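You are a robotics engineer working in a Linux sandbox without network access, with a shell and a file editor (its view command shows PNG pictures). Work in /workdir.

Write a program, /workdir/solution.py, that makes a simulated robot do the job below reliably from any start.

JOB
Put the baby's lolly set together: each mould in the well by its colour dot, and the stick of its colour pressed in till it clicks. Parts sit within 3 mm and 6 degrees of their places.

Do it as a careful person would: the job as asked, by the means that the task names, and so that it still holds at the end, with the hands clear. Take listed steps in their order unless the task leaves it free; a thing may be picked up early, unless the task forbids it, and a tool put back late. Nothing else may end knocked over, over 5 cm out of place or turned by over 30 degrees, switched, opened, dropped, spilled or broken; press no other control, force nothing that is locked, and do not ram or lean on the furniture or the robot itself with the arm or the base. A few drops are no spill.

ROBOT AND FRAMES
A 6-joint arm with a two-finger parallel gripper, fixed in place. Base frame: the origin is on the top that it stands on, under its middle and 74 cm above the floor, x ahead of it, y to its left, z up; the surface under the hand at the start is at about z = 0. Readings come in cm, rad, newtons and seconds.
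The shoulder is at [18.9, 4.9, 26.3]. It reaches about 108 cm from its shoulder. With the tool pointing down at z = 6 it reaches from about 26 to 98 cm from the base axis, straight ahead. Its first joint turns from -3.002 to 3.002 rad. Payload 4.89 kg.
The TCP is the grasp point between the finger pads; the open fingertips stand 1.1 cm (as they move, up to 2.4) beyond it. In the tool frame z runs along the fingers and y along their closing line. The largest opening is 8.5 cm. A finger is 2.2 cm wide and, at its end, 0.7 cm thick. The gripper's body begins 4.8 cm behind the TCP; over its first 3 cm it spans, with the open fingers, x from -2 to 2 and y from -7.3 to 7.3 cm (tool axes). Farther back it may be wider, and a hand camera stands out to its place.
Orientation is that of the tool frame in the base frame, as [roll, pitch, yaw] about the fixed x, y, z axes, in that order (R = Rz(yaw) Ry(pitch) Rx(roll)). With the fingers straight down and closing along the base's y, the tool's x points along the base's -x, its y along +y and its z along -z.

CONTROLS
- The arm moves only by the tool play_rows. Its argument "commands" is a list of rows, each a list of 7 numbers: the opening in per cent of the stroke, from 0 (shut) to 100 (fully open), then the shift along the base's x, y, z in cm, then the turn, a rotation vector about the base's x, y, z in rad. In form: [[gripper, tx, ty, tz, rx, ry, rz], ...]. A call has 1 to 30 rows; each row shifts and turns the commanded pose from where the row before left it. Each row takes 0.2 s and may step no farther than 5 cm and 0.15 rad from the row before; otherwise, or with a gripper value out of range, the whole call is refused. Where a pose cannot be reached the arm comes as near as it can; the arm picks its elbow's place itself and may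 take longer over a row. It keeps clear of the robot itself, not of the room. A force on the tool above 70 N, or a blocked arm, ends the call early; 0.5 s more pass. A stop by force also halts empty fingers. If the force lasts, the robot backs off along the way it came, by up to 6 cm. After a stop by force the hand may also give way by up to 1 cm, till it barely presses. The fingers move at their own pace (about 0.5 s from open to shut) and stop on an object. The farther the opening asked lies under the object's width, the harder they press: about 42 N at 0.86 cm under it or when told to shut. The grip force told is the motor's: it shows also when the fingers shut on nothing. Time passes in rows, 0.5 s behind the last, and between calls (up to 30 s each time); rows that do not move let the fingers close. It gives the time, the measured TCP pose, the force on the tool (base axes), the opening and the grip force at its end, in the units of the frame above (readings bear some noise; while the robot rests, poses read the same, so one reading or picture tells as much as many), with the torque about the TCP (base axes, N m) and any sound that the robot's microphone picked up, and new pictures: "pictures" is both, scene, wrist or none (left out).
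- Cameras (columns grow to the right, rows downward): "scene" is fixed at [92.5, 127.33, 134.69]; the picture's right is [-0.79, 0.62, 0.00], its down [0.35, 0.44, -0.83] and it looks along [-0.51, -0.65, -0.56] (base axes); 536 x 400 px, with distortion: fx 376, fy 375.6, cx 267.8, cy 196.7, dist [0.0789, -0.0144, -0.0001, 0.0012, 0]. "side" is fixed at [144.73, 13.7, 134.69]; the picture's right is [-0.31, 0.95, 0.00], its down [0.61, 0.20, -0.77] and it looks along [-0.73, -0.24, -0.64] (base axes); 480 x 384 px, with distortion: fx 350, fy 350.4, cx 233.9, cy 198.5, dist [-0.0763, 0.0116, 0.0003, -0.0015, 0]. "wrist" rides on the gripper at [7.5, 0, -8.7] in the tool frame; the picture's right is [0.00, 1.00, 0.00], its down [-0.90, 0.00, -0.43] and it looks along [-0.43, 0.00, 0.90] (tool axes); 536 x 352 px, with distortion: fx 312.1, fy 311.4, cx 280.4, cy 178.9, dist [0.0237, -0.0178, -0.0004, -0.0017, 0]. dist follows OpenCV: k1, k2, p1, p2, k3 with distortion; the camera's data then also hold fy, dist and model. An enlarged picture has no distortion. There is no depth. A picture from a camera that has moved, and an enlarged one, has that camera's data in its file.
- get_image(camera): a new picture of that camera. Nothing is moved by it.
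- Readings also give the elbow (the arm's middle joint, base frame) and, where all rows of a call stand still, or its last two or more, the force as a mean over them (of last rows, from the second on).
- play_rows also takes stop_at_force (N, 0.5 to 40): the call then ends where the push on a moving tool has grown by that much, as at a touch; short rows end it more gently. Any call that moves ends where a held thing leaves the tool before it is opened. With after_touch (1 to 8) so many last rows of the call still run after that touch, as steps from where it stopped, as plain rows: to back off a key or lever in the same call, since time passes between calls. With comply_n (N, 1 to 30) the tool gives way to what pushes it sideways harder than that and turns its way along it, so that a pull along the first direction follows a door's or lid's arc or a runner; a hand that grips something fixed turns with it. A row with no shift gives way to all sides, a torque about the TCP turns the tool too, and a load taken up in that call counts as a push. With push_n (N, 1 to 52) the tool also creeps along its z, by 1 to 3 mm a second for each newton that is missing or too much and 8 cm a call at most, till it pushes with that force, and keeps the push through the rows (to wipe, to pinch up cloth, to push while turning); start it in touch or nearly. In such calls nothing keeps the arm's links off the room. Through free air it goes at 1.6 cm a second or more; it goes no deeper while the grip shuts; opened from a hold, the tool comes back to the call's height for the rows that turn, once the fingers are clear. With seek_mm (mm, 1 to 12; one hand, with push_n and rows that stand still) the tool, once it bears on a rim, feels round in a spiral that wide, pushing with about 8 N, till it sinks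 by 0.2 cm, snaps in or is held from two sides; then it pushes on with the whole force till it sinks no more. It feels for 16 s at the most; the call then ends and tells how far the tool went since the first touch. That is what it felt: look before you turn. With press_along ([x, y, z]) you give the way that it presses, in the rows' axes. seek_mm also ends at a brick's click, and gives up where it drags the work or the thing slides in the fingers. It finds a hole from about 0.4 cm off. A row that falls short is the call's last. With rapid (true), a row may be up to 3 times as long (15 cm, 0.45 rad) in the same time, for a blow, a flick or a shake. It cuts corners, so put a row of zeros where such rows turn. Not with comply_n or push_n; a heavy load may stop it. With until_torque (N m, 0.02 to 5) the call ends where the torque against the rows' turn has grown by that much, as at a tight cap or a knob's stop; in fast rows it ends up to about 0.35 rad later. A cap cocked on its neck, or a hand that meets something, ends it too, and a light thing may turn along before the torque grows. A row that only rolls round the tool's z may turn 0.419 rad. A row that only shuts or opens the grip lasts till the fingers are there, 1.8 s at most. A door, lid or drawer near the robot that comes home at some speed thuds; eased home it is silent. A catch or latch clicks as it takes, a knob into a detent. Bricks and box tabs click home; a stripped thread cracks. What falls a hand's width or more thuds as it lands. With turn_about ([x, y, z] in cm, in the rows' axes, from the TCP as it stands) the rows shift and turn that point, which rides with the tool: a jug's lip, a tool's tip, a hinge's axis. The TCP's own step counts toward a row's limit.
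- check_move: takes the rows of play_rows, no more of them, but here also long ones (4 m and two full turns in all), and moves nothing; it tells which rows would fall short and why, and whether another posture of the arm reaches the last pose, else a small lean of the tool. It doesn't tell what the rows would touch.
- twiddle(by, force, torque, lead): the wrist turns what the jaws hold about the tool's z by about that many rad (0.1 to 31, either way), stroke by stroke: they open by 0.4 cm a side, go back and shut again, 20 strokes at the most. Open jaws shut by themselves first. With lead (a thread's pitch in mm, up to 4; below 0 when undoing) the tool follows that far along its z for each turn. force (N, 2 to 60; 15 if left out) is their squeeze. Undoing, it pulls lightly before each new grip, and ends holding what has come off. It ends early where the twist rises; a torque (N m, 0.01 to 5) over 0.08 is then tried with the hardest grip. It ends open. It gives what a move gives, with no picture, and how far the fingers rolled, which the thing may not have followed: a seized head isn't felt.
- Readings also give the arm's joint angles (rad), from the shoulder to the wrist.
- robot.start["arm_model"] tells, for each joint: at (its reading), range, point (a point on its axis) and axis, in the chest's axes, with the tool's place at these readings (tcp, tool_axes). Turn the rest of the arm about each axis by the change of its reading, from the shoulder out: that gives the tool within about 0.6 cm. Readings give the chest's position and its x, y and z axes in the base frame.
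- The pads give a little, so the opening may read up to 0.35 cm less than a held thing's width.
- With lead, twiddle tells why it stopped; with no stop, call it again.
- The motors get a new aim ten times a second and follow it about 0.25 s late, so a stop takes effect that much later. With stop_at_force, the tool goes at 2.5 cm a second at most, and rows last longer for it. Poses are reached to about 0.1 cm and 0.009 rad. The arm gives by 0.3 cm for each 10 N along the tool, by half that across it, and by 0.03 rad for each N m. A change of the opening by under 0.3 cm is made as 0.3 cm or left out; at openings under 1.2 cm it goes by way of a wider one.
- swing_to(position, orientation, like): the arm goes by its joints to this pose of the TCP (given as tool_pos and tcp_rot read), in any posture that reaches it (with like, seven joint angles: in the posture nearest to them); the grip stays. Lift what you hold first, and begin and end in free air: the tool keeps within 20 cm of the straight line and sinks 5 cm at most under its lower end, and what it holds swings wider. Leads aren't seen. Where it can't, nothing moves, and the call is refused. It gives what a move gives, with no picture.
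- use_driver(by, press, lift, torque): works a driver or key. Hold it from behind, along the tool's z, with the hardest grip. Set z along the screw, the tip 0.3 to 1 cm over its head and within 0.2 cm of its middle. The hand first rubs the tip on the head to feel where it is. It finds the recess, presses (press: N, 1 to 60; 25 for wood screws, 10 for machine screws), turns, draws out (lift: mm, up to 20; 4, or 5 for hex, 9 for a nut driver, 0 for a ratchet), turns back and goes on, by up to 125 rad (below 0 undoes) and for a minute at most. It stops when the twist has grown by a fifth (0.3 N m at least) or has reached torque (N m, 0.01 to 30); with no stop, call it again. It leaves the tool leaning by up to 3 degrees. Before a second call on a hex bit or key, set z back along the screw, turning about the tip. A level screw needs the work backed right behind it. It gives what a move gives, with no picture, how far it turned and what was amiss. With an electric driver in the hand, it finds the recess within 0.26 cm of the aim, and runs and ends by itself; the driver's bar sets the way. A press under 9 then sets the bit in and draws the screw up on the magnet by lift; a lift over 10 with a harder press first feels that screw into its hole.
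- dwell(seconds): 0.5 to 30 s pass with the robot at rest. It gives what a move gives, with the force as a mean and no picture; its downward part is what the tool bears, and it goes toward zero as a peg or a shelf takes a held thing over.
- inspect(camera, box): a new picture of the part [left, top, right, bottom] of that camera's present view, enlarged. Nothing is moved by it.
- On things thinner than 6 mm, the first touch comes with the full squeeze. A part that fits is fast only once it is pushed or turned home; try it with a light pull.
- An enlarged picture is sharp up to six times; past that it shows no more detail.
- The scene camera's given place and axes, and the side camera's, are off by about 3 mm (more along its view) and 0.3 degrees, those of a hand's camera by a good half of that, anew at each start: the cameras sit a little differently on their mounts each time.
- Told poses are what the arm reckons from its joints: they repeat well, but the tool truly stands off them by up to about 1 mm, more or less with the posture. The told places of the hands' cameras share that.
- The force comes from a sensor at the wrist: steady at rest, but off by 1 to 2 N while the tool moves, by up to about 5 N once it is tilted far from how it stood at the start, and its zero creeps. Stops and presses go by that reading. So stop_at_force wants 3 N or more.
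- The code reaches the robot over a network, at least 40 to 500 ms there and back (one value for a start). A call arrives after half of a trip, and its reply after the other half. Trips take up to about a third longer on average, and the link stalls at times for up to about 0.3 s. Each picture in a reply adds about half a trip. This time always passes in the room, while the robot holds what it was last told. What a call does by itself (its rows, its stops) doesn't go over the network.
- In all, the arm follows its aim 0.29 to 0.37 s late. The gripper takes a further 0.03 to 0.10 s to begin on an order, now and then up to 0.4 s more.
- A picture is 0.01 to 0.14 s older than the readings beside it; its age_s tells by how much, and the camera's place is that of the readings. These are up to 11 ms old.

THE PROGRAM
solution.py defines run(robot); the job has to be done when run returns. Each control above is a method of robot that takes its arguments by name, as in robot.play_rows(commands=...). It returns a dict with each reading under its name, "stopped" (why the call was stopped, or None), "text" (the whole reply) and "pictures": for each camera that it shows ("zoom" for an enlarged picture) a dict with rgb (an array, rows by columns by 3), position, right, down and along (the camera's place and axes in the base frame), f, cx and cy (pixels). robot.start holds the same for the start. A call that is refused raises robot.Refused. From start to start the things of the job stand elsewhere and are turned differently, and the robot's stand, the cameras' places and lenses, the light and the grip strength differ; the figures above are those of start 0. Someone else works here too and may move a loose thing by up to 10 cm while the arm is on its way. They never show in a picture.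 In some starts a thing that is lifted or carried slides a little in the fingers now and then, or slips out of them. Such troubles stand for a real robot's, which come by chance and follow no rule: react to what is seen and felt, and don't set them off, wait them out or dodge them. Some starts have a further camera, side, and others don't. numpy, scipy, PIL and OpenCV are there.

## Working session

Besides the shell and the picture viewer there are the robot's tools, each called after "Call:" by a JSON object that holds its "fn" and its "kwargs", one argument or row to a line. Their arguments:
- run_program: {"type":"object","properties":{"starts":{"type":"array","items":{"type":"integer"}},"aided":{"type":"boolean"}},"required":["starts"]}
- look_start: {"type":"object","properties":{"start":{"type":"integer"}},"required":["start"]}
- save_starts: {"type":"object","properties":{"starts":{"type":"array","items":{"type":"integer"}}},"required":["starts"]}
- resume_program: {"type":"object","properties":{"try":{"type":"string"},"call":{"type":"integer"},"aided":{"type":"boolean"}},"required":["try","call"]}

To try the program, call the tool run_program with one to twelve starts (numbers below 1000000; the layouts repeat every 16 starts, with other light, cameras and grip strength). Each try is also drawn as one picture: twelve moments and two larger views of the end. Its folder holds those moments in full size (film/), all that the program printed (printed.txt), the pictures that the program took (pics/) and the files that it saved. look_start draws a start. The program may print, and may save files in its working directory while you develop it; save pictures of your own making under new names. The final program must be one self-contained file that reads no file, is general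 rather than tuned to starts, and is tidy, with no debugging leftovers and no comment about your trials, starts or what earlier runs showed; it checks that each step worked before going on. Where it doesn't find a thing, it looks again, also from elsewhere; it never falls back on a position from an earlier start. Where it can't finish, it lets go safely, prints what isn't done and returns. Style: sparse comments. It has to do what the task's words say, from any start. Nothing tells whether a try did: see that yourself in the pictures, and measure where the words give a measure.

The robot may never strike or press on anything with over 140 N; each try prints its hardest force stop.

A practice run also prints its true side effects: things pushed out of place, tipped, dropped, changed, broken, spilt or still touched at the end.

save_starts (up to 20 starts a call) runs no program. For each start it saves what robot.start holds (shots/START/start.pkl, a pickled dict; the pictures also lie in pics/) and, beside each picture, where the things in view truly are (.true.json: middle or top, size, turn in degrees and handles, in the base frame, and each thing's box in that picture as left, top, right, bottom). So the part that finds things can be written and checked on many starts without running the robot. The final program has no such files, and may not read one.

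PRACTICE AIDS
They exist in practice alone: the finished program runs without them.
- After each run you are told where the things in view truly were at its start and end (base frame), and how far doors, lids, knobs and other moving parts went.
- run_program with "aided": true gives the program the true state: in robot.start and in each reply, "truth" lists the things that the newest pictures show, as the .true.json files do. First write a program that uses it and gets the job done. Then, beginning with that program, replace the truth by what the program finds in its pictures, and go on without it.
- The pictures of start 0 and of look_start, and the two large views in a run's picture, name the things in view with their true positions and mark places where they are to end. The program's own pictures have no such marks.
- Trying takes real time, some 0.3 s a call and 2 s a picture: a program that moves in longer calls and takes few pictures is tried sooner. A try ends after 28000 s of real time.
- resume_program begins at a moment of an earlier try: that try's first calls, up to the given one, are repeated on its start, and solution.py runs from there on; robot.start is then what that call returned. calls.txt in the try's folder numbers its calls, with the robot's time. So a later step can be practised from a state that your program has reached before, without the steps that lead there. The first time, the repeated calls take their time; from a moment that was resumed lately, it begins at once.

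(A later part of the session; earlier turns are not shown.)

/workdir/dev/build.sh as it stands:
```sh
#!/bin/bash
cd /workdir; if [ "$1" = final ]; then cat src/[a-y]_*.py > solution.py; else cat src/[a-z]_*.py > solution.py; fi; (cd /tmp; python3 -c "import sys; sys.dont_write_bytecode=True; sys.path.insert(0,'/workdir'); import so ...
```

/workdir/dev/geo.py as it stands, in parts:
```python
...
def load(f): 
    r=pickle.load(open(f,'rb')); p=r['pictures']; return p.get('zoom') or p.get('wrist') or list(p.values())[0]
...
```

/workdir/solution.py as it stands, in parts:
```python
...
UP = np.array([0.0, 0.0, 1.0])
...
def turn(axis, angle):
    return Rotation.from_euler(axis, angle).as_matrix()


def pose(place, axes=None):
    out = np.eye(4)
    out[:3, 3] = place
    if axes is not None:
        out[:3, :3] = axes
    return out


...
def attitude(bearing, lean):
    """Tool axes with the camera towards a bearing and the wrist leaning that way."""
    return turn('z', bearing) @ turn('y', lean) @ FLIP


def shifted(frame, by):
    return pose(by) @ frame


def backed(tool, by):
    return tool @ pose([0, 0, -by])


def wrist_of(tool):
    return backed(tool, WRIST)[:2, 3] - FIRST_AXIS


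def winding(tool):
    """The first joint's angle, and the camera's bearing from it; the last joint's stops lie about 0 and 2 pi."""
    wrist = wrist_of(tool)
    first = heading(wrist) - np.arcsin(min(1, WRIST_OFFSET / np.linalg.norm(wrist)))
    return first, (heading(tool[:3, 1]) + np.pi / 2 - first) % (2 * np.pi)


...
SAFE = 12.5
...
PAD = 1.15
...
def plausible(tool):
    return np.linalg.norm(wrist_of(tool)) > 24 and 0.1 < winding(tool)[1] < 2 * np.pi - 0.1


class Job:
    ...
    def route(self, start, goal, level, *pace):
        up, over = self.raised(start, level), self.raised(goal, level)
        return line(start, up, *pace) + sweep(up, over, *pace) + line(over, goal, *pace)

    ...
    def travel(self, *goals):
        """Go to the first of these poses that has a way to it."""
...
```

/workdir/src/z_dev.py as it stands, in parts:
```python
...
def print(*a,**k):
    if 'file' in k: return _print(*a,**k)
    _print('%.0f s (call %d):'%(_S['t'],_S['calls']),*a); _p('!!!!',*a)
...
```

```bash
cd /workdir; sed -n '/fit remeasure<inspect yellow mould/,+32p' runs/012_start9/trace.txt | cut -c1-215; grep -B12 -m1 "did not click" runs/012_start3/trace.txt | cut -c1-150
```

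```text
 164.9      fit remeasure<inspect yellow mould score 0.97 [49.20 10.06 3.90] yaw 44.3 tilt 0.0 | err [-0.10 0.06 0.00] yaw -0.7 true tilt 0 moved [0.059 0.014]
 164.9 #126 check choose_grasp<pick 9 would fall short: row 8 (row 8: the arm would meet the robot's body; short by 2.0 cm and 0.0 rad; another posture of the arm reaches the last pose)
 170.0 #130 travel<pick 16 [28.75 -8.21 17.20] F [-0.2 2.4 0.6] M [-0.31 -0.03 0.15] w 3.36 0.1 j7 2.08 
 170.0 #131 LOOK v032 pick<fit_in drift [-0.02 0.02 -0.00] bearing 40 slant 32
 170.0      fit remeasure<pick yellow stick score 0.98 [24.14 -12.38 4.96] yaw 128.2 tilt 0.1 | err [-0.16 -0.08 -0.14] yaw 0.2 true tilt 0 moved [0.352 0.041]
 173.6 #132 pick<fit_in 12 [26.46 -10.55 12.56] F [-0.6 2.0 0.7] M [-0.27 -0.07 0.14] w 3.36 0.1 j7 1.995 
 173.6 #133 LOOK v033 pick<fit_in drift [-0.02 -0.01 0.01] bearing 38 slant 32
 173.6      fit remeasure<pick yellow stick score 0.98 [24.11 -12.37 4.99] yaw 128.7 tilt 0.1 | err [-0.19 -0.07 -0.11] yaw 0.7 true tilt 0 moved [0.043 0.007]
 176.6 #134 pick<fit_in 9 [24.55 -11.95 8.73] F [-0.6 1.8 0.5] M [-0.25 -0.05 0.14] w 3.36 0.0 j7 1.89 
 176.6 #135 LOOK v034 pick<fit_in drift [-0.03 0.03 -0.03] bearing 39 slant 32
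 176.6      fit remeasure<pick yellow stick score 0.96 [24.12 -12.41 5.01] yaw 129.0 tilt 0.1 | err [-0.18 -0.11 -0.09] yaw 1.0 true tilt 0 moved [0.049 0.006]
 178.0 #136 pick<fit_in 1 [24.56 -12.05 8.74] F [-0.9 2.0 0.5] M [-0.27 -0.09 0.15] w 3.36 0.1 j7 1.887 
 179.9 #137 pick<fit_in 3 [24.56 -12.07 8.85] F [-0.7 2.0 0.3] M [-0.29 -0.04 0.14] w 1.2 26.7 j7 1.887 
 182.3 #138 deliver<fit_in 8 [24.60 -12.02 20.38] F [-0.7 1.8 -0.4] M [-0.30 -0.04 0.13] w 1.2 26.5 j7 1.888 
 186.6 #140 travel<see_stand 16 [47.95 11.24 19.34] F [-0.4 -0.5 -0.6] M [0.07 -0.06 -0.04] w 1.2 27.3 j7 0.696 
 186.6 #141 LOOK v035 see_stand<deliver drift [-0.00 0.01 0.03] bearing 135 slant 6
 186.6      stand True 4 [44.49 6.47 3.60] 45.08 shift [-0.029 0.012 -0.001] mount [-0.18 0.13 0.06]
 189.8 #144 travel<deliver 8 [48.78 10.35 20.41] F [-1.5 -0.1 -0.1] M [0.00 -0.16 0.11] w 1.2 27.2 j7 0.88 
 189.8 #145 LOOK v036 deliver<fit_in drift [0.04 -0.06 0.02] bearing 135 slant 32
 189.8      stand False 0 [44.49 6.47 3.60] 45.08 shift [0.000 0.000 0.000] mount [-0.18 0.13 0.06]
 189.8      fit check_grip<deliver yellow stick score 0.80 [48.56 10.63 16.49] yaw -134.9 tilt 21.4 | err [-0.54 0.53 -0.21] yaw 0.1 true tilt 0 moved [0.812 0.376]
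 189.8          prior [49.23 9.92 16.64] yaw -135.1 tilt 0.2 | err [0.13 -0.18 -0.06] yaw -0.1 true tilt 0 slide [0.766 0.037 -0.266 0.003 0.376 -0.005]
 192.2 #147 travel<deliver 5 [48.37 10.79 20.37] F [-2.8 -0.4 -0.2] M [0.04 -0.22 0.33] w 1.2 27.0 j7 0.897 
 192.2 #148 LOOK v037 deliver<fit_in drift [0.02 0.03 -0.01] bearing 135 slant 54
 192.2      stand False 0 [44.49 6.47 3.60] 45.08 shift [0.000 0.000 0.000] mount [-0.18 0.13 0.06]
 192.2      fit check_grip<deliver yellow stick score 0.73 [49.36 9.84 16.46] yaw -135.0 tilt 3.5 | err [-0.24 0.24 -0.64] yaw 0.0 true tilt 22 moved [0.329 0.061]
 192.2          prior [49.19 10.06 16.59] yaw -134.7 tilt 0.1 | err [-0.41 0.46 -0.51] yaw 0.3 true tilt 22 slide [-0.070 -0.033 0.320 0.003 0.061 0.004]
 195.2 #149 deliver<fit_in 9 [48.37 10.79 15.90] F [-3.2 -0.2 0.3] M [0.06 -0.22 0.38] w 1.2 27.0 j7 0.897 
 197.4 #150 deliver<fit_in 8 [48.39 10.76 14.14] F [-3.0 -0.5 2.1] M [-0.01 -0.27 0.36] w 1.2 27.0 j7 0.895 stopped in row 8: the force on the tool changed by as much as was asked; the commanded pose now lies on the
 197.4 !!!! yellow stick: the arm was stopped: stopped in row 8: the force on the tool changed by as much as was asked; the commanded pose now lies on the row's line, as far along as the tool got
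 199.3 #151 withdraw<fit_in 5 [48.32 10.74 20.35] F [-3.2 -0.2 -0.3] M [0.02 -0.26 0.35] w 1.2 27.2 j7 0.897 
 200.3 #152 deliver<fit_in 1 [48.33 10.75 20.36] F [-3.3 -0.2 -0.4] M [0.01 -0.28 0.35] w 1.2 27.1 j7 0.897 
 203.4 #154 travel<see_stand 10 [47.85 11.20 17.74] F [0.2 0.2 -0.3] M [-0.03 0.01 -0.01] w 1.2 26.8 j7 0.691 
 426.6 #281 press<deliver 2 [49.08 -18.47 10.53] F [-4.4 0.2 17.9] M [0.34 -0.36 0.41] w 1.2 30.4 j7 0.63 
 427.9 #282 press<deliver 2 [49.11 -18.48 10.48] F [-4.3 -0.8 21.8] M [0.23 -0.36 0.41] w 1.2 30.0 j7 0.63 
 429.4 #283 press<deliver 2 [49.07 -18.45 10.30] F [-4.3 -1.0 20.9] M [0.36 -0.42 0.46] w 1.2 30.7 j7 0.63 
 430.9 #284 press<deliver 2 [49.07 -18.40 10.20] F [-4.6 0.2 25.6] M [0.46 -0.33 0.44] w 1.2 30.3 j7 0.632 
 432.3 #285 press<deliver 2 [49.07 -18.38 10.18] F [-5.4 0.7 29.0] M [0.48 -0.30 0.44] w 1.2 30.0 j7 0.634 
 433.8 #286 press<deliver 2 [49.07 -18.35 10.15] F [-5.7 0.8 34.7] M [0.48 -0.25 0.43] w 1.2 30.6 j7 0.635 
 435.2 #287 press<deliver 2 [49.07 -18.31 10.12] F [-6.2 1.2 40.0] M [0.51 -0.23 0.42] w 1.2 29.4 j7 0.637 
 436.6 #288 press<deliver 2 [49.06 -18.32 10.08] F [-6.6 3.4 45.6] M [0.57 -0.24 0.43] w 1.2 29.9 j7 0.635 
 438.0 #289 press<deliver 2 [49.10 -18.33 10.07] F [-7.7 2.3 48.8] M [0.51 -0.16 0.43] w 1.2 29.8 j7 0.637 
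 439.2 #290 press<deliver 1 [49.07 -18.44 10.13] F [-2.8 -0.7 0.5] M [0.39 -0.44 0.42] w 1.2 29.7 j7 0.63 heard: snap
 441.1 #291 let_go<set_down 3 [49.07 -18.57 10.05] F [-3.4 -2.8 -0.5] M [0.16 -0.41 0.41] w 1.87 0.0 j7 0.625 
 443.1 #292 set_down<press 5 [47.44 -13.96 15.05] F [-3.7 -2.8 -1.6] M [0.16 -0.47 0.44] w 1.87 0.1 j7 0.731 
 443.1 !!!! green stick: the stick did not click
```

```bash
cd /workdir; grep -B19 -m1 "no room to grasp" runs/012_start1/trace.txt | sed 's/check choose_grasp<pick//' | cut -c1-250 | tail -19; echo;  grep -B22 -m1 "purple stick: no way" runs/012_start1/trace.txt | cut -c1-250;  grep -A12 -m1 "purple stick: no way" runs/012_start1/trace.txt | cut -c1-250; python3 - <<'EOF'
import pickle
s=pickle.load(open('/workdir/shots/1/start.pkl','rb'))
print(s['arm_model']); print(s['joint angles'])
EOF
```

```text
 394.6 #338 set_down<seat 5 [38.72 4.15 14.47] F [0.1 0.5 0.5] M [-0.09 0.00 -0.02] w 3.34 0.1 j7 0.398 
 394.6 #339 LOOK v079 fit_in<work drift [0.01 0.03 0.03] bearing 140 slant 0
 394.6      fit remeasure<inspect blue mould score 0.93 [38.82 4.13 3.91] yaw 49.0 tilt 0.0 | err [0.02 0.03 0.01] yaw -1.0 true tilt 0 moved [0.126 0.026]
 394.6 #340  10 would fall short: row 8, 9, 10 (row 8: the arm would meet the robot's body; short by 0.5 cm and 0.0 rad; no clear posture reaches the last pose from here; it does with the tool turned by [0.122, 0.14,
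 394.6 #341  18 would fall short: row 11, 12, 13, 14, 15, 16, 17, 18 (row 11: the arm would meet the robot's body; short by 4.5 cm and 0.105 rad; no clear posture reaches the last pose from here; it does with the too
 394.6 #342  13 would fall short: row 12, 13 (row 12: the arm would meet the robot's body; short by 1.1 cm and 0.0 rad; another posture of the arm reaches the last pose)
 394.6 #343  10 would fall short: row 9, 10 (row 9: the arm would meet the robot's body; short by 2.7 cm and 0.0 rad; another posture of the arm reaches the last pose)
 394.6 #344  19 would fall short: row 11, 12, 13, 14, 15, 16, 17, 18, 19 (row 11: the arm would meet the robot's body; short by 4.4 cm and 0.105 rad; no clear posture reaches the last pose from here; it does with the
 394.6 #345  13 would fall short: row 12, 13 (row 12: the arm would meet the robot's body; short by 1.0 cm and 0.0 rad; another posture of the arm reaches the last pose)
 394.6 #346  13 would fall short: row 12, 13 (row 12: the arm would meet the robot's body; short by 0.8 cm and 0.0 rad; another posture of the arm reaches the last pose)
 394.6 #347  13 would fall short: row 12, 13 (row 12: the arm would meet the robot's body; short by 0.8 cm and 0.0 rad; another posture of the arm reaches the last pose)
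 394.6 #348  10 would fall short: row 6, 7, 8, 9, 10 (row 6: the arm would meet the robot's body; short by 5.1 cm and 0.227 rad; no clear posture reaches the last pose from here; it does with the tool turned by [0.24
 394.6 #349  9 would fall short: row 8, 9 (row 8: the arm would meet the robot's body; short by 1.1 cm and 0.0 rad; another posture of the arm reaches the last pose)
 394.6 #350  10 would fall short: row 6, 7, 8, 9, 10 (row 6: the arm would meet the robot's body; short by 5.8 cm and 0.314 rad; no clear posture reaches the last pose from here; it does with the tool turned by [0.19
 394.6 #351  10 would fall short: row 9, 10 (row 9: the arm would meet the robot's body; short by 2.8 cm and 0.0 rad; no clear posture reaches the last pose from here; it does with the tool turned by [-0.105, -0.122,
 394.6 #352  8 would fall short: row 7, 8 (row 7: the arm would meet the robot's body; short by 1.0 cm and 0.0 rad; another posture of the arm reaches the last pose)
 394.6 #353  8 would fall short: row 7, 8 (row 7: the arm would meet the robot's body; short by 0.8 cm and 0.0 rad; another posture of the arm reaches the last pose)
 394.6 #354  8 would fall short: row 7, 8 (row 7: the arm would meet the robot's body; short by 0.7 cm and 0.0 rad; another posture of the arm reaches the last pose)
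 394.6 !!!! blue stick: there is no room to grasp the blue stick

 452.0 #467 LOOK v086 fit_in<work drift [-0.08 0.09 0.02] bearing 140 slant 0
 452.0      fit remeasure<inspect purple mould score 0.95 [35.10 -0.31 3.91] yaw 49.4 tilt 0.0 | err [0.00 0.09 0.01] yaw -0.6 true tilt 0 moved [0.117 0.018]
 456.4 #471 travel<pick 15 [29.02 -14.56 17.88] F [-0.2 1.2 0.9] M [-0.07 -0.08 0.05] w 3.34 0.0 j7 1.613 
 456.4 #472 LOOK v087 pick<fit_in drift [-0.04 0.06 0.01] bearing 49 slant 25
 456.4      fit remeasure<pick purple stick score 0.98 [25.94 -18.28 4.97] yaw -42.0 tilt 0.0 | err [-0.06 0.02 -0.13] yaw 0.0 true tilt 0 moved [0.113 0.008]
 459.7 #473 pick<fit_in 12 [27.49 -16.42 12.88] F [-0.9 1.5 1.6] M [-0.12 -0.19 0.11] w 3.34 0.0 j7 1.532 
 459.7 #474 LOOK v088 pick<fit_in drift [-0.04 0.07 -0.01] bearing 48 slant 25
 459.7      fit remeasure<pick purple stick score 0.98 [25.95 -18.28 4.98] yaw -42.2 tilt 0.0 | err [-0.05 0.02 -0.12] yaw -0.2 true tilt 0 moved [0.015 0.005]
 462.7 #475 pick<fit_in 9 [26.25 -17.95 8.88] F [0.0 0.8 1.7] M [-0.01 -0.08 0.04] w 3.34 0.1 j7 1.452 
 462.7 #476 LOOK v089 pick<fit_in drift [-0.02 -0.02 0.04] bearing 48 slant 25
 462.7      fit remeasure<pick purple stick score 0.97 [25.92 -18.36 4.98] yaw -42.1 tilt 0.0 | err [-0.08 -0.06 -0.12] yaw -0.1 true tilt 0 moved [0.083 0.003]
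 463.8 #477 pick<fit_in 1 [26.16 -17.94 8.77] F [-0.3 1.2 1.4] M [-0.08 -0.11 0.06] w 3.34 0.0 j7 1.449 
 465.3 #478 pick<fit_in 3 [26.17 -17.93 8.89] F [-0.8 1.2 1.7] M [-0.10 -0.16 0.08] w 1.22 29.5 j7 1.45 
 467.7 #479 deliver<fit_in 8 [26.17 -17.96 20.44] F [-0.6 1.6 1.1] M [-0.13 -0.15 0.07] w 1.22 29.6 j7 1.449 
 471.7 #481 travel<see_stand 16 [37.31 5.30 19.80] F [0.4 0.1 0.4] M [0.00 0.03 -0.01] w 1.22 29.3 j7 0.386 
 471.7 #482 LOOK v090 see_stand<deliver drift [-0.02 -0.00 0.04] bearing 141 slant 6
 471.7      stand True 5 [41.79 9.17 3.60] 50.45 shift [0.031 -0.011 0.000] mount [-0.10 -0.07 -0.16]
 478.3 #485 travel<deliver 27 [35.37 -0.58 20.41] F [0.0 0.1 0.3] M [-0.02 -0.03 -0.02] w 1.22 29.3 j7 -3.012 
 478.3 #486 LOOK v091 deliver<fit_in drift [-0.02 0.01 -0.02] bearing -40 slant 25
 478.3      stand False 1 [41.79 9.17 3.60] 50.45 shift [0.000 0.000 0.000] mount [-0.10 -0.07 -0.16]
 478.3      fit check_grip<deliver purple stick score 0.82 [35.05 -0.39 15.75] yaw -131.0 tilt 23.0 | err [-0.05 -0.09 -0.85] yaw -1.0 true tilt 0 moved [0.866 0.406]
 478.3          prior [34.98 -0.26 16.57] yaw -129.7 tilt 0.3 | err [-0.12 0.04 -0.03] yaw 0.3 true tilt 0 slide [0.309 0.049 0.808 -0.008 0.405 0.025]
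 478.3 !!!! purple stick: no way to there
 478.3 !!!! purple stick: no way to there
 479.5 #487 withdraw<fit_in 1 [35.38 -0.58 21.05] F [-0.7 0.2 0.3] M [-0.03 -0.11 -0.06] w 1.22 29.2 j7 -3.012 
 480.4 #488 deliver<fit_in 1 [35.39 -0.58 21.04] F [-0.5 0.3 0.2] M [-0.04 -0.07 -0.03] w 1.22 29.6 j7 -3.012 
 486.6 #490 travel<see_stand 27 [37.37 5.31 19.38] F [0.2 0.1 0.6] M [-0.02 0.01 -0.01] w 1.22 29.4 j7 0.387 
 486.6 #491 LOOK v092 see_stand<deliver drift [-0.00 0.01 0.01] bearing 140 slant 6
 486.6      stand True 5 [41.81 9.19 3.60] 50.45 shift [0.013 0.018 0.000] mount [-0.10 -0.07 -0.16]
 486.6 !!!! purple stick: there is no room to bring the purple stick home
 487.8 #492 withdraw<fit_in 1 [37.38 5.31 19.38] F [0.2 0.2 0.4] M [-0.03 0.02 -0.02] w 1.22 29.5 j7 0.387 
 488.7 #493 deliver<fit_in 1 [37.38 5.31 19.38] F [0.3 0.3 0.3] M [-0.04 0.03 -0.02] w 1.22 29.4 j7 0.387 
 490.2 #495 travel<see_stand 3 [37.38 5.31 19.38] F [0.0 0.1 0.4] M [0.00 -0.02 -0.02] w 1.22 29.2 j7 0.387 
 490.2 #496 LOOK v093 see_stand<deliver drift [-0.01 -0.00 0.01] bearing 140 slant 6
 490.2      stand True 5 [41.81 9.18 3.60] 50.44 shift [0.002 -0.007 -0.000] mount [-0.10 -0.07 -0.16]
 490.2 !!!! purple stick: there is no room to bring the purple stick home
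{'at': [0.48607, 0.13474, 0.0, 1.75057, 1.88478, 1.57027, 0.48625], 'range': [[-2.96706, 2.96706], [-1.65806, 1.95477], [0.0, 0.0], [0.03491, 2.86234], [-1.15192, 4.76475], [-2.96706, 2.96706], [-3.05433, 3.05433]], 'point': [[6.0, 0.0, 0.0], [-0.45, 12.2, 0.0], [-0.45, 12.2, 0.0], [10.72, 3.29, 42.12], [43.68, 20.7, 29.99], [37.75, 31.93, 29.99], [46.58, 36.6, 19.99]], 'axis': [[0.0, 0.0, 1.0], [-0.4671, 0.8842, 0.0], [0.0, 0.0, 0.0], [-0.4671, 0.8842, 0.0], [0.4671, -0.8842, 0.0], [-0.8842, -0.4671, 0.0005], [-0.0007, 0.0002, -1.0]], 'slides': [False, False, False, False, False, False, False], 'tcp': [46.58, 36.6, 5.78], 'tool_axes': [[-1.0, 0.0002, 0.0007], [0.0002, 1.0, 0.0002], [-0.0007, 0.0002, -1.0]]}
[0.485, 0.134, 0.0, 1.751, 1.885, 1.571, 0.487]
```

```bash
cd /workdir; python3 - <<'EOF'
import json,glob,numpy as np,os
for s in sorted(int(os.path.basename(d)) for d in glob.glob('shots/*')):
    T={}
    for f in glob.glob(f'shots/{s}/**/*.true.json',recursive=True):
        j=json.load(open(f)); j=j if isinstance(j,list) else j.get('things',j)
        for t in j: T[t['name']]=t
    st=[(np.hypot(t['centre'][0]-6,t['centre'][1]),n.split()[0],t['centre'][:2],t['yaw']) for n,t in T.items() if 'lolly stick' in n]
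    mo=[(round(np.hypot(t['centre'][0]-6,t['centre'][1]),1)) for n,t in T.items() if 'lolly mould' in n]
    m=min(st) if st else None
    print(s,'near stick',m and (round(m[0],1),)+m[1:],'far mould',max(mo) if mo else None,'stand',T.get('lolly stand',{}).get('centre'),T.get('lolly stand',{}).get('yaw'),'leaf',T.get('leaflet',{}).get('centre'))
EOF
```

```text
0 near stick (np.float64(20.3), 'blue', [18.2, -16.2], -96.0) far mould 82.5 stand [46.7, -23.5, 1.8] 180.0 leaf [46.9, -50.1, 13.3]
1 near stick (np.float64(16.3), 'blue', [18.0, -11.0], -42.0) far mould 74.5 stand [41.8, 9.1, 1.8] -130.0 leaf None
2 near stick (np.float64(25.8), 'blue', [22.7, -19.7], -92.0) far mould 88.4 stand [50.3, -26.2, 1.8] 176.0 leaf None
3 near stick (np.float64(21.4), 'blue', [22.9, -13.2], -102.0) far mould 81.8 stand [49.3, -19.2, 1.8] -161.0 leaf [50.2, -46.4, 13.3]
4 near stick (np.float64(21.2), 'blue', [18.6, -17.1], -91.0) far mould 82.2 stand [47.5, -20.7, 1.8] 159.0 leaf [46.7, -50.0, 13.3]
5 near stick (np.float64(21.7), 'blue', [19.8, -16.8], -98.0) far mould 84.0 stand [46.1, -22.0, 1.8] 178.0 leaf [46.7, -50.0, 13.3]
6 near stick (np.float64(20.1), 'blue', [17.8, -16.3], -90.0) far mould 82.6 stand [46.7, -23.5, 1.8] 180.0 leaf [46.7, -50.0, 13.3]
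7 near stick (np.float64(22.0), 'blue', [19.7, -17.2], -90.0) far mould 83.2 stand [46.5, -22.7, 1.8] -179.0 leaf [46.7, -50.0, 13.3]
8 near stick (np.float64(22.0), 'blue', [19.7, -17.2], -90.0) far mould 80.4 stand [45.9, -22.9, 1.8] -165.0 leaf [46.7, -50.0, 13.3]
9 near stick (np.float64(17.0), 'blue', [20.9, -8.1], -52.0) far mould 72.5 stand [44.6, 6.4, 1.8] -135.0 leaf [63.7, -12.2, 13.3]
10 near stick (np.float64(27.6), 'blue', [24.0, -20.9], -96.0) far mould 86.7 stand [49.8, -25.3, 1.8] -169.0 leaf [50.2, -53.5, 13.3]
11 near stick (np.float64(22.0), 'blue', [23.2, -13.7], -90.0) far mould 86.3 stand [49.8, -19.6, 1.8] -179.0 leaf [50.2, -46.4, 13.3]
12 near stick (np.float64(26.4), 'blue', [23.4, -19.9], -101.0) far mould 87.3 stand [49.7, -23.8, 1.8] -175.0 leaf [50.2, -53.5, 13.3]
13 near stick (np.float64(21.1), 'blue', [18.3, -17.1], -94.0) far mould 80.5 stand [46.7, -23.5, 1.8] 180.0 leaf [46.7, -50.0, 13.3]
14 near stick (np.float64(22.0), 'blue', [19.7, -17.2], -90.0) far mould 81.2 stand [46.7, -23.5, 1.8] 180.0 leaf [46.7, -50.0, 13.3]
15 near stick (np.float64(21.9), 'blue', [20.2, -16.7], -106.0) far mould 81.0 stand [46.5, -23.2, 1.8] -177.0 leaf None
16 near stick (np.float64(20.3), 'blue', [18.2, -16.2], -96.0) far mould 82.5 stand [46.7, -23.5, 1.8] 180.0 leaf None
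17 near stick (np.float64(16.3), 'blue', [18.0, -11.0], -42.0) far mould 74.5 stand [41.8, 9.1, 1.8] -130.0 leaf [63.3, -12.3, 13.3]
18 near stick (np.float64(25.8), 'blue', [22.7, -19.7], -92.0) far mould 88.4 stand [50.3, -26.2, 1.8] 176.0 leaf [50.2, -53.5, 13.3]
19 near stick (np.float64(21.4), 'blue', [22.9, -13.2], -102.0) far mould 81.8 stand [49.3, -19.2, 1.8] -161.0 leaf [50.2, -46.4, 13.3]
20 near stick (np.float64(21.2), 'blue', [18.6, -17.1], -91.0) far mould 82.2 stand [47.5, -20.7, 1.8] 159.0 leaf None
21 near stick (np.float64(21.7), 'blue', [19.8, -16.8], -98.0) far mould 84.0 stand [46.1, -22.0, 1.8] 178.0 leaf None
22 near stick (np.float64(20.1), 'blue', [17.8, -16.3], -90.0) far mould 82.6 stand [46.7, -23.5, 1.8] 180.0 leaf [46.7, -50.0, 13.3]
23 near stick (np.float64(22.0), 'blue', [19.7, -17.2], -90.0) far mould 83.2 stand [46.5, -22.7, 1.8] -179.0 leaf None
24 near stick (np.float64(22.0), 'blue', [19.7, -17.2], -90.0) far mould 80.4 stand [45.9, -22.9, 1.8] -165.0 leaf [46.7, -50.0, 13.3]
25 near stick (np.float64(17.0), 'blue', [20.9, -8.1], -52.0) far mould 72.5 stand [44.6, 6.4, 1.8] -135.0 leaf [63.7, -12.2, 13.3]
26 near stick (np.float64(27.6), 'blue', [24.0, -20.9], -96.0) far mould 86.7 stand [49.8, -25.3, 1.8] -169.0 leaf [50.2, -53.5, 13.3]
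27 near stick (np.float64(22.0), 'blue', [23.2, -13.7], -90.0) far mould 86.3 stand [49.8, -19.6, 1.8] -179.0 leaf [50.2, -46.4, 13.3]
28 near stick (np.float64(26.4), 'blue', [23.4, -19.9], -101.0) far mould 87.3 stand [49.7, -23.8, 1.8] -175.0 leaf [50.2, -53.5, 13.3]
29 near stick (np.float64(21.1), 'blue', [18.3, -17.1], -94.0) far mould 80.5 stand [46.7, -23.5, 1.8] 180.0 leaf [46.7, -50.0, 13.3]
30 near stick (np.float64(22.0), 'blue', [19.7, -17.2], -90.0) far mould 81.2 stand [46.7, -23.5, 1.8] 180.0 leaf [46.7, -50.0, 13.3]
31 near stick (np.float64(21.9), 'blue', [20.2, -16.7], -106.0) far mould 81.0 stand [46.5, -23.2, 1.8] -177.0 leaf None
32 near stick (np.float64(20.3), 'blue', [18.2, -16.2], -96.0) far mould 82.5 stand [46.7, -23.5, 1.8] 180.0 leaf [46.9, -50.1, 13.3]
33 near stick (np.float64(16.3), 'blue', [18.0, -11.0], -42.0) far mould 74.5 stand [41.8, 9.1, 1.8] -130.0 leaf None
34 near stick (np.float64(25.8), 'blue', [22.7, -19.7], -92.0) far mould 88.4 stand [50.3, -26.2, 1.8] 176.0 leaf [50.2, -53.5, 13.3]
35 near stick (np.float64(21.4), 'blue', [22.9, -13.2], -102.0) far mould 81.8 stand [49.3, -19.2, 1.8] -161.0 leaf [50.2, -46.4, 13.3]
```

```bash
cd /workdir; cat > /tmp/probe.py <<'EOF'

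import re
def run(robot):
    job=Job(robot); arm=job.arm; arm.opening=3.6
    P=pose([18.0,-11.0,5.6],turn('z',np.radians(-42)))
    out=open('probe.txt','w')
    def test(tool,opening):
        arm.opening=opening
        poses=job.route(arm.aim,backed(tool,10),SAFE,12,.45); n=len(poses)
        poses+=[backed(tool,4.5),tool,shifted(tool,4*UP),shifted(tool,8*UP),shifted(tool,12*UP)]
        t=robot.check_move(commands=arm.rows(poses))['text']
        if 'every row is in reach' in t: return 'ok'
        rows=[int(x)-n for x in re.search(r'row ([\d, ]+) \(',t).group(1).split(',')]
        return str(rows)+re.search(r'short by ([\d.]+)',t).group(1)+('B' if 'body' in t else '?')+('*' if 'another posture' in t else '')
    job.travel(pose([30,-22,30],attitude(np.radians(-42),0.4)))
    for q in range(4):
        for lean in (-60,-45,-30,12,20,25,30,35,40,48,55,62,70):
            res=[]
            for hold,off,op in ((2.3,0,3.6),(2.3,0,2.2),(2.9,0,3.6),(2.3,.5,3.6)):
                tool=P@backed(pose(UP*hold,attitude(q*np.pi/2,np.radians(lean))),PAD)
                if not plausible(tool): res.append('-'); continue
                tool=shifted(tool,off*P[:3,0])
                res.append(test(tool,op))
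            if res!=['-']*4: print(q,lean,'wr %.1f'%np.linalg.norm(wrist_of(tool)),'wind %.2f'%winding(tool)[1],res,file=out); out.flush()
EOF
cat src/[a-d]_*.py /tmp/probe.py > solution.py
```

```text
(no output)
```

Call:
{"fn": "run_program", "kwargs": {
  "starts": [1],
  "aided": true
}}

```text
start 1: the program crashed; ended at 19 s after 84 calls; force stops 0; side effects: none; picture: runs/013_start1/film.png
truly, at the start (base frame, cm): lolly stand middle [41.8, 9.1, 1.8], turned -130.0 degrees; red lolly mould middle [75.8, 26.1, 3.5], turned -143.0 degrees; yellow lolly mould middle [61.6, 26.6, 3.5], turned -143.0 degrees; green lolly mould middle [70.3, 33.3, 3.5], turned -143.0 degrees; blue lolly mould middle [67.0, 19.4, 3.5], turned -143.0 degrees; purple lolly mould middle [68.7, 26.4, 3.5], turned -143.0 degrees; red lolly stick middle [34.0, -25.5, 5.1], turned -42.0 degrees; yellow lolly stick middle [22.0, -14.7, 5.1], turned -42.0 degrees; green lolly stick middle [30.0, -21.9, 5.1], turned -42.0 degrees; blue lolly stick middle [18.0, -11.0, 5.1], turned -42.0 degrees; purple lolly stick middle [26.0, -18.3, 5.1], turned -42.0 degrees; cream mould tray middle [68.7, 26.4, 0.7], turned -143.0 degrees
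truly, at the end (base frame, cm): lolly stand middle [41.8, 9.1, 1.8], turned -130.0 degrees; red lolly mould middle [75.8, 26.1, 3.5], turned -143.0 degrees; yellow lolly mould middle [61.6, 26.6, 3.5], turned -143.0 degrees; green lolly mould middle [70.3, 33.3, 3.5], turned -143.0 degrees; blue lolly mould middle [67.0, 19.4, 3.5], turned -143.0 degrees; purple lolly mould middle [68.7, 26.4, 3.5], turned -143.0 degrees; red lolly stick middle [34.0, -25.5, 5.1], turned -42.0 degrees; yellow lolly stick middle [22.0, -14.7, 5.1], turned -42.0 degrees; green lolly stick middle [30.0, -21.9, 5.1], turned -42.0 degrees; blue lolly stick middle [18.0, -11.0, 5.1], turned -42.0 degrees; purple lolly stick middle [26.0, -18.3, 5.1], turned -42.0 degrees; cream stick tray middle [26.0, -18.3, 2.8], turned -132.0 degrees; leaflet middle [63.3, -12.3, 13.3], turned -135.0 degrees
Traceback (most recent call last):
  File "solution.py", line 1105, in run
    res.append(test(tool,op))
               ~~~~^^^^^^^^^
  File "solution.py", line 1093, in test
    t=robot.check_move(commands=arm.rows(poses))['text']
      ~~~~~~~~~~~~~~~~^^^^^^^^^^^^^^^^^^^^^^^^^^
Refused: the rows must be a list of 1 to 30 entries
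```

```bash
cd /workdir; cat runs/013_start1/probe.txt; dev/build.sh
```

```text
0 20 wr 25.4 wind 0.56 ['[2]1.1B*', '[2]1.1B*', '[2]0.7B*', '[2]0.7B*']
0 25 wr 27.5 wind 0.51 ['ok', 'ok', 'ok', 'ok']
0 30 wr 29.5 wind 0.48 ['ok', 'ok', 'ok', 'ok']
0 35 wr 31.3 wind 0.45 ['ok', 'ok', 'ok', 'ok']
0 40 wr 33.1 wind 0.42 ['ok', 'ok', 'ok', 'ok']
0 48 wr 35.6 wind 0.39 ['ok', 'ok', 'ok', 'ok']
0 55 wr 37.5 wind 0.37 ['ok', 'ok', 'ok', 'ok']
0 62 wr 39.2 wind 0.35 ['ok', 'ok', 'ok', 'ok']
0 70 wr 40.6 wind 0.34 ['ok', 'ok', 'ok', 'ok']
1 -60 wr 27.7 wind 3.00 ['[-2, -1, 0, 1, 2, 3, 4, 5]9.9B', '[-2, -1, 0, 1, 2, 3, 4, 5]9.9B', '[-2, -1, 0, 1, 2, 3, 4, 5]9.9B', '[-2, -1, 0, 1, 2, 3, 4, 5]9.4B']
1 -45 wr 24.7 wind 2.97 ['[-2, -1, 0, 1, 2, 3, 4, 5]3.9B', '[-2, -1, 0, 1, 2, 3, 4, 5]3.9B', '[-2, -1, 0, 1, 2, 3, 4, 5]3.9B', '[-2, -1, 0, 1, 2, 3, 4, 5]3.5B']
1 48 wr 25.1 wind 1.29 ['[2, 3, 4]3.9B*', '[2, 3, 4]3.9B*', '[2, 3, 4]3.8B*', '[2, 3, 4]3.7B*']
1 55 wr 26.6 wind 1.21 ['[2, 3, 4]1.6B*', '[2, 3, 4]1.6B*', '[2, 3, 4]1.6B*', '[2, 3, 4]1.3B*']
1 62 wr 27.9 wind 1.15 ['ok', 'ok', 'ok', 'ok']
1 70 wr 29.0 wind 1.10 ['ok', 'ok', 'ok', 'ok']
2 -60 wr 38.7 wind 3.50 ['ok', 'ok', 'ok', 'ok']
2 -45 wr 34.7 wind 3.54 ['[3, 4]3.1B*', '[3, 4]3.1B*', '[3]3.1B*', 'ok']
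2 -30 wr 29.5 wind 3.62 ['ok', 'ok', 'ok', 'ok']
3 -60 wr 27.5 wind 4.31 ['ok', 'ok', 'ok', 'ok']
3 -45 wr 24.4 wind 4.48 ['[1, 2, 3, 4]0.5B*', '[1, 2, 3, 4]0.5B*', '[2, 3, 4]4.8B*', '[2, 3, 4]4.7B*']
1155 solution.py
```

```bash
cd /workdir; for s in 1 2 3 4 9; do echo "== $s"; grep -B2 "heard" runs/012_start$s/trace.txt | grep -v "^--" | sed -E 's/.*#([0-9]+) ([a-z_]+)<[a-z_]+ [0-9]+ \[[-0-9. ]+ ([-0-9.]+)\] F \[([-0-9. ]+)\].* w ([0-9.]+) ([0-9.]+) j7 [-0-9.]+/\2 z\3 F(\4) g\6/' | paste - - - | cut -c1-200; done; grep -h "heard" runs/012_*/trace.txt | sed 's/.*heard/heard/' | sort | uniq -c
```

```text
== 1
press z10.61 F(1.1 -0.8 6.7) g28.4 	press z10.53 F(0.7 0.6 7.7) g28.5 	press z10.28 F(2.3 -0.7 6.0) g28.4 heard: snap
press z10.02 F(3.5 -1.5 22.9) g28.3 	press z10.00 F(3.6 -1.8 25.4) g29.2 	press z9.63 F(2.9 -1.4 23.5) g29.0 heard: snap
== 2
press z10.60 F(-1.2 1.1 5.5) g21.2 	press z10.51 F(0.2 0.1 5.6) g21.7 	press z10.27 F(-0.8 0.8 5.8) g21.8 heard: snap
press z10.49 F(-0.4 0.2 6.7) g19.6 	press z10.40 F(-1.3 -0.2 9.6) g19.8 	press z10.11 F(-0.9 -0.9 7.8) g19.9 heard: snap
press z10.51 F(0.0 -0.1 7.7) g19.6 	press z10.29 F(-0.5 -0.3 6.7) g19.1 	press z10.13 F(-0.5 0.7 9.2) g19.3 heard: snap
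press z10.58 F(0.1 0.5 5.1) g18.6 	press z10.47 F(-0.2 0.1 7.9) g18.9 	press z10.27 F(-0.4 0.0 6.5) g18.9 heard: snap
== 3
press z10.67 F(-1.9 -2.2 3.4) g30.6 	press z10.48 F(-1.3 -1.9 4.2) g30.5 	press z10.33 F(-1.3 -3.1 4.8) g30.0 heard: snap
press z10.08 F(-6.6 3.4 45.6) g29.9 	press z10.07 F(-7.7 2.3 48.8) g29.8 	press z10.13 F(-2.8 -0.7 0.5) g29.7 heard: snap
press z10.70 F(-1.5 -2.2 3.6) g30.3 	press z10.57 F(-2.0 -1.7 6.3) g30.3 	press z10.33 F(-1.3 -2.7 5.5) g30.5 heard: snap
== 4
press z10.49 F(-1.3 0.3 12.5) g19.7 	press z10.36 F(-1.2 -0.3 14.2) g19.1 	press z10.24 F(-2.5 -1.1 15.5) g19.1 heard: snap
press z10.57 F(-1.0 -0.9 1.2) g19.5 	press z10.55 F(-1.6 -0.7 5.5) g19.3 	press z10.35 F(-0.9 -0.8 6.4) g19.9 heard: snap
press z10.65 F(-1.5 -0.3 5.3) g19.3 	press z10.60 F(-1.5 -0.1 7.3) g19.8 	press z10.27 F(-1.5 -0.6 5.5) g20.2 heard: snap
press z10.61 F(-1.5 -0.2 5.5) g18.9 	press z10.51 F(-2.1 -1.0 5.9) g19.5 	press z10.33 F(-1.6 -1.4 6.2) g19.1 heard: snap
press z10.51 F(-1.4 -0.8 1.2) g19.2 	press z10.46 F(-1.7 -0.4 5.3) g19.7 	press z10.25 F(-1.0 -1.0 5.8) g19.8 heard: snap
== 9
press z10.62 F(-1.2 -0.8 3.4) g27.0 	press z10.53 F(-2.0 -0.6 7.7) g26.8 	press z10.31 F(-1.4 -1.1 6.0) g27.1 heard: snap
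press z10.74 F(0.0 0.5 1.4) g29.7 	press z10.68 F(-0.9 0.3 5.3) g29.5 	press z10.42 F(-0.4 -0.4 4.8) g29.9 heard: snap
press z10.67 F(-1.9 0.9 6.0) g30.5 	press z10.43 F(-1.4 1.0 6.0) g30.0 	press z10.26 F(-0.8 1.7 6.8) g30.2 heard: snap
     17 heard: snap
```

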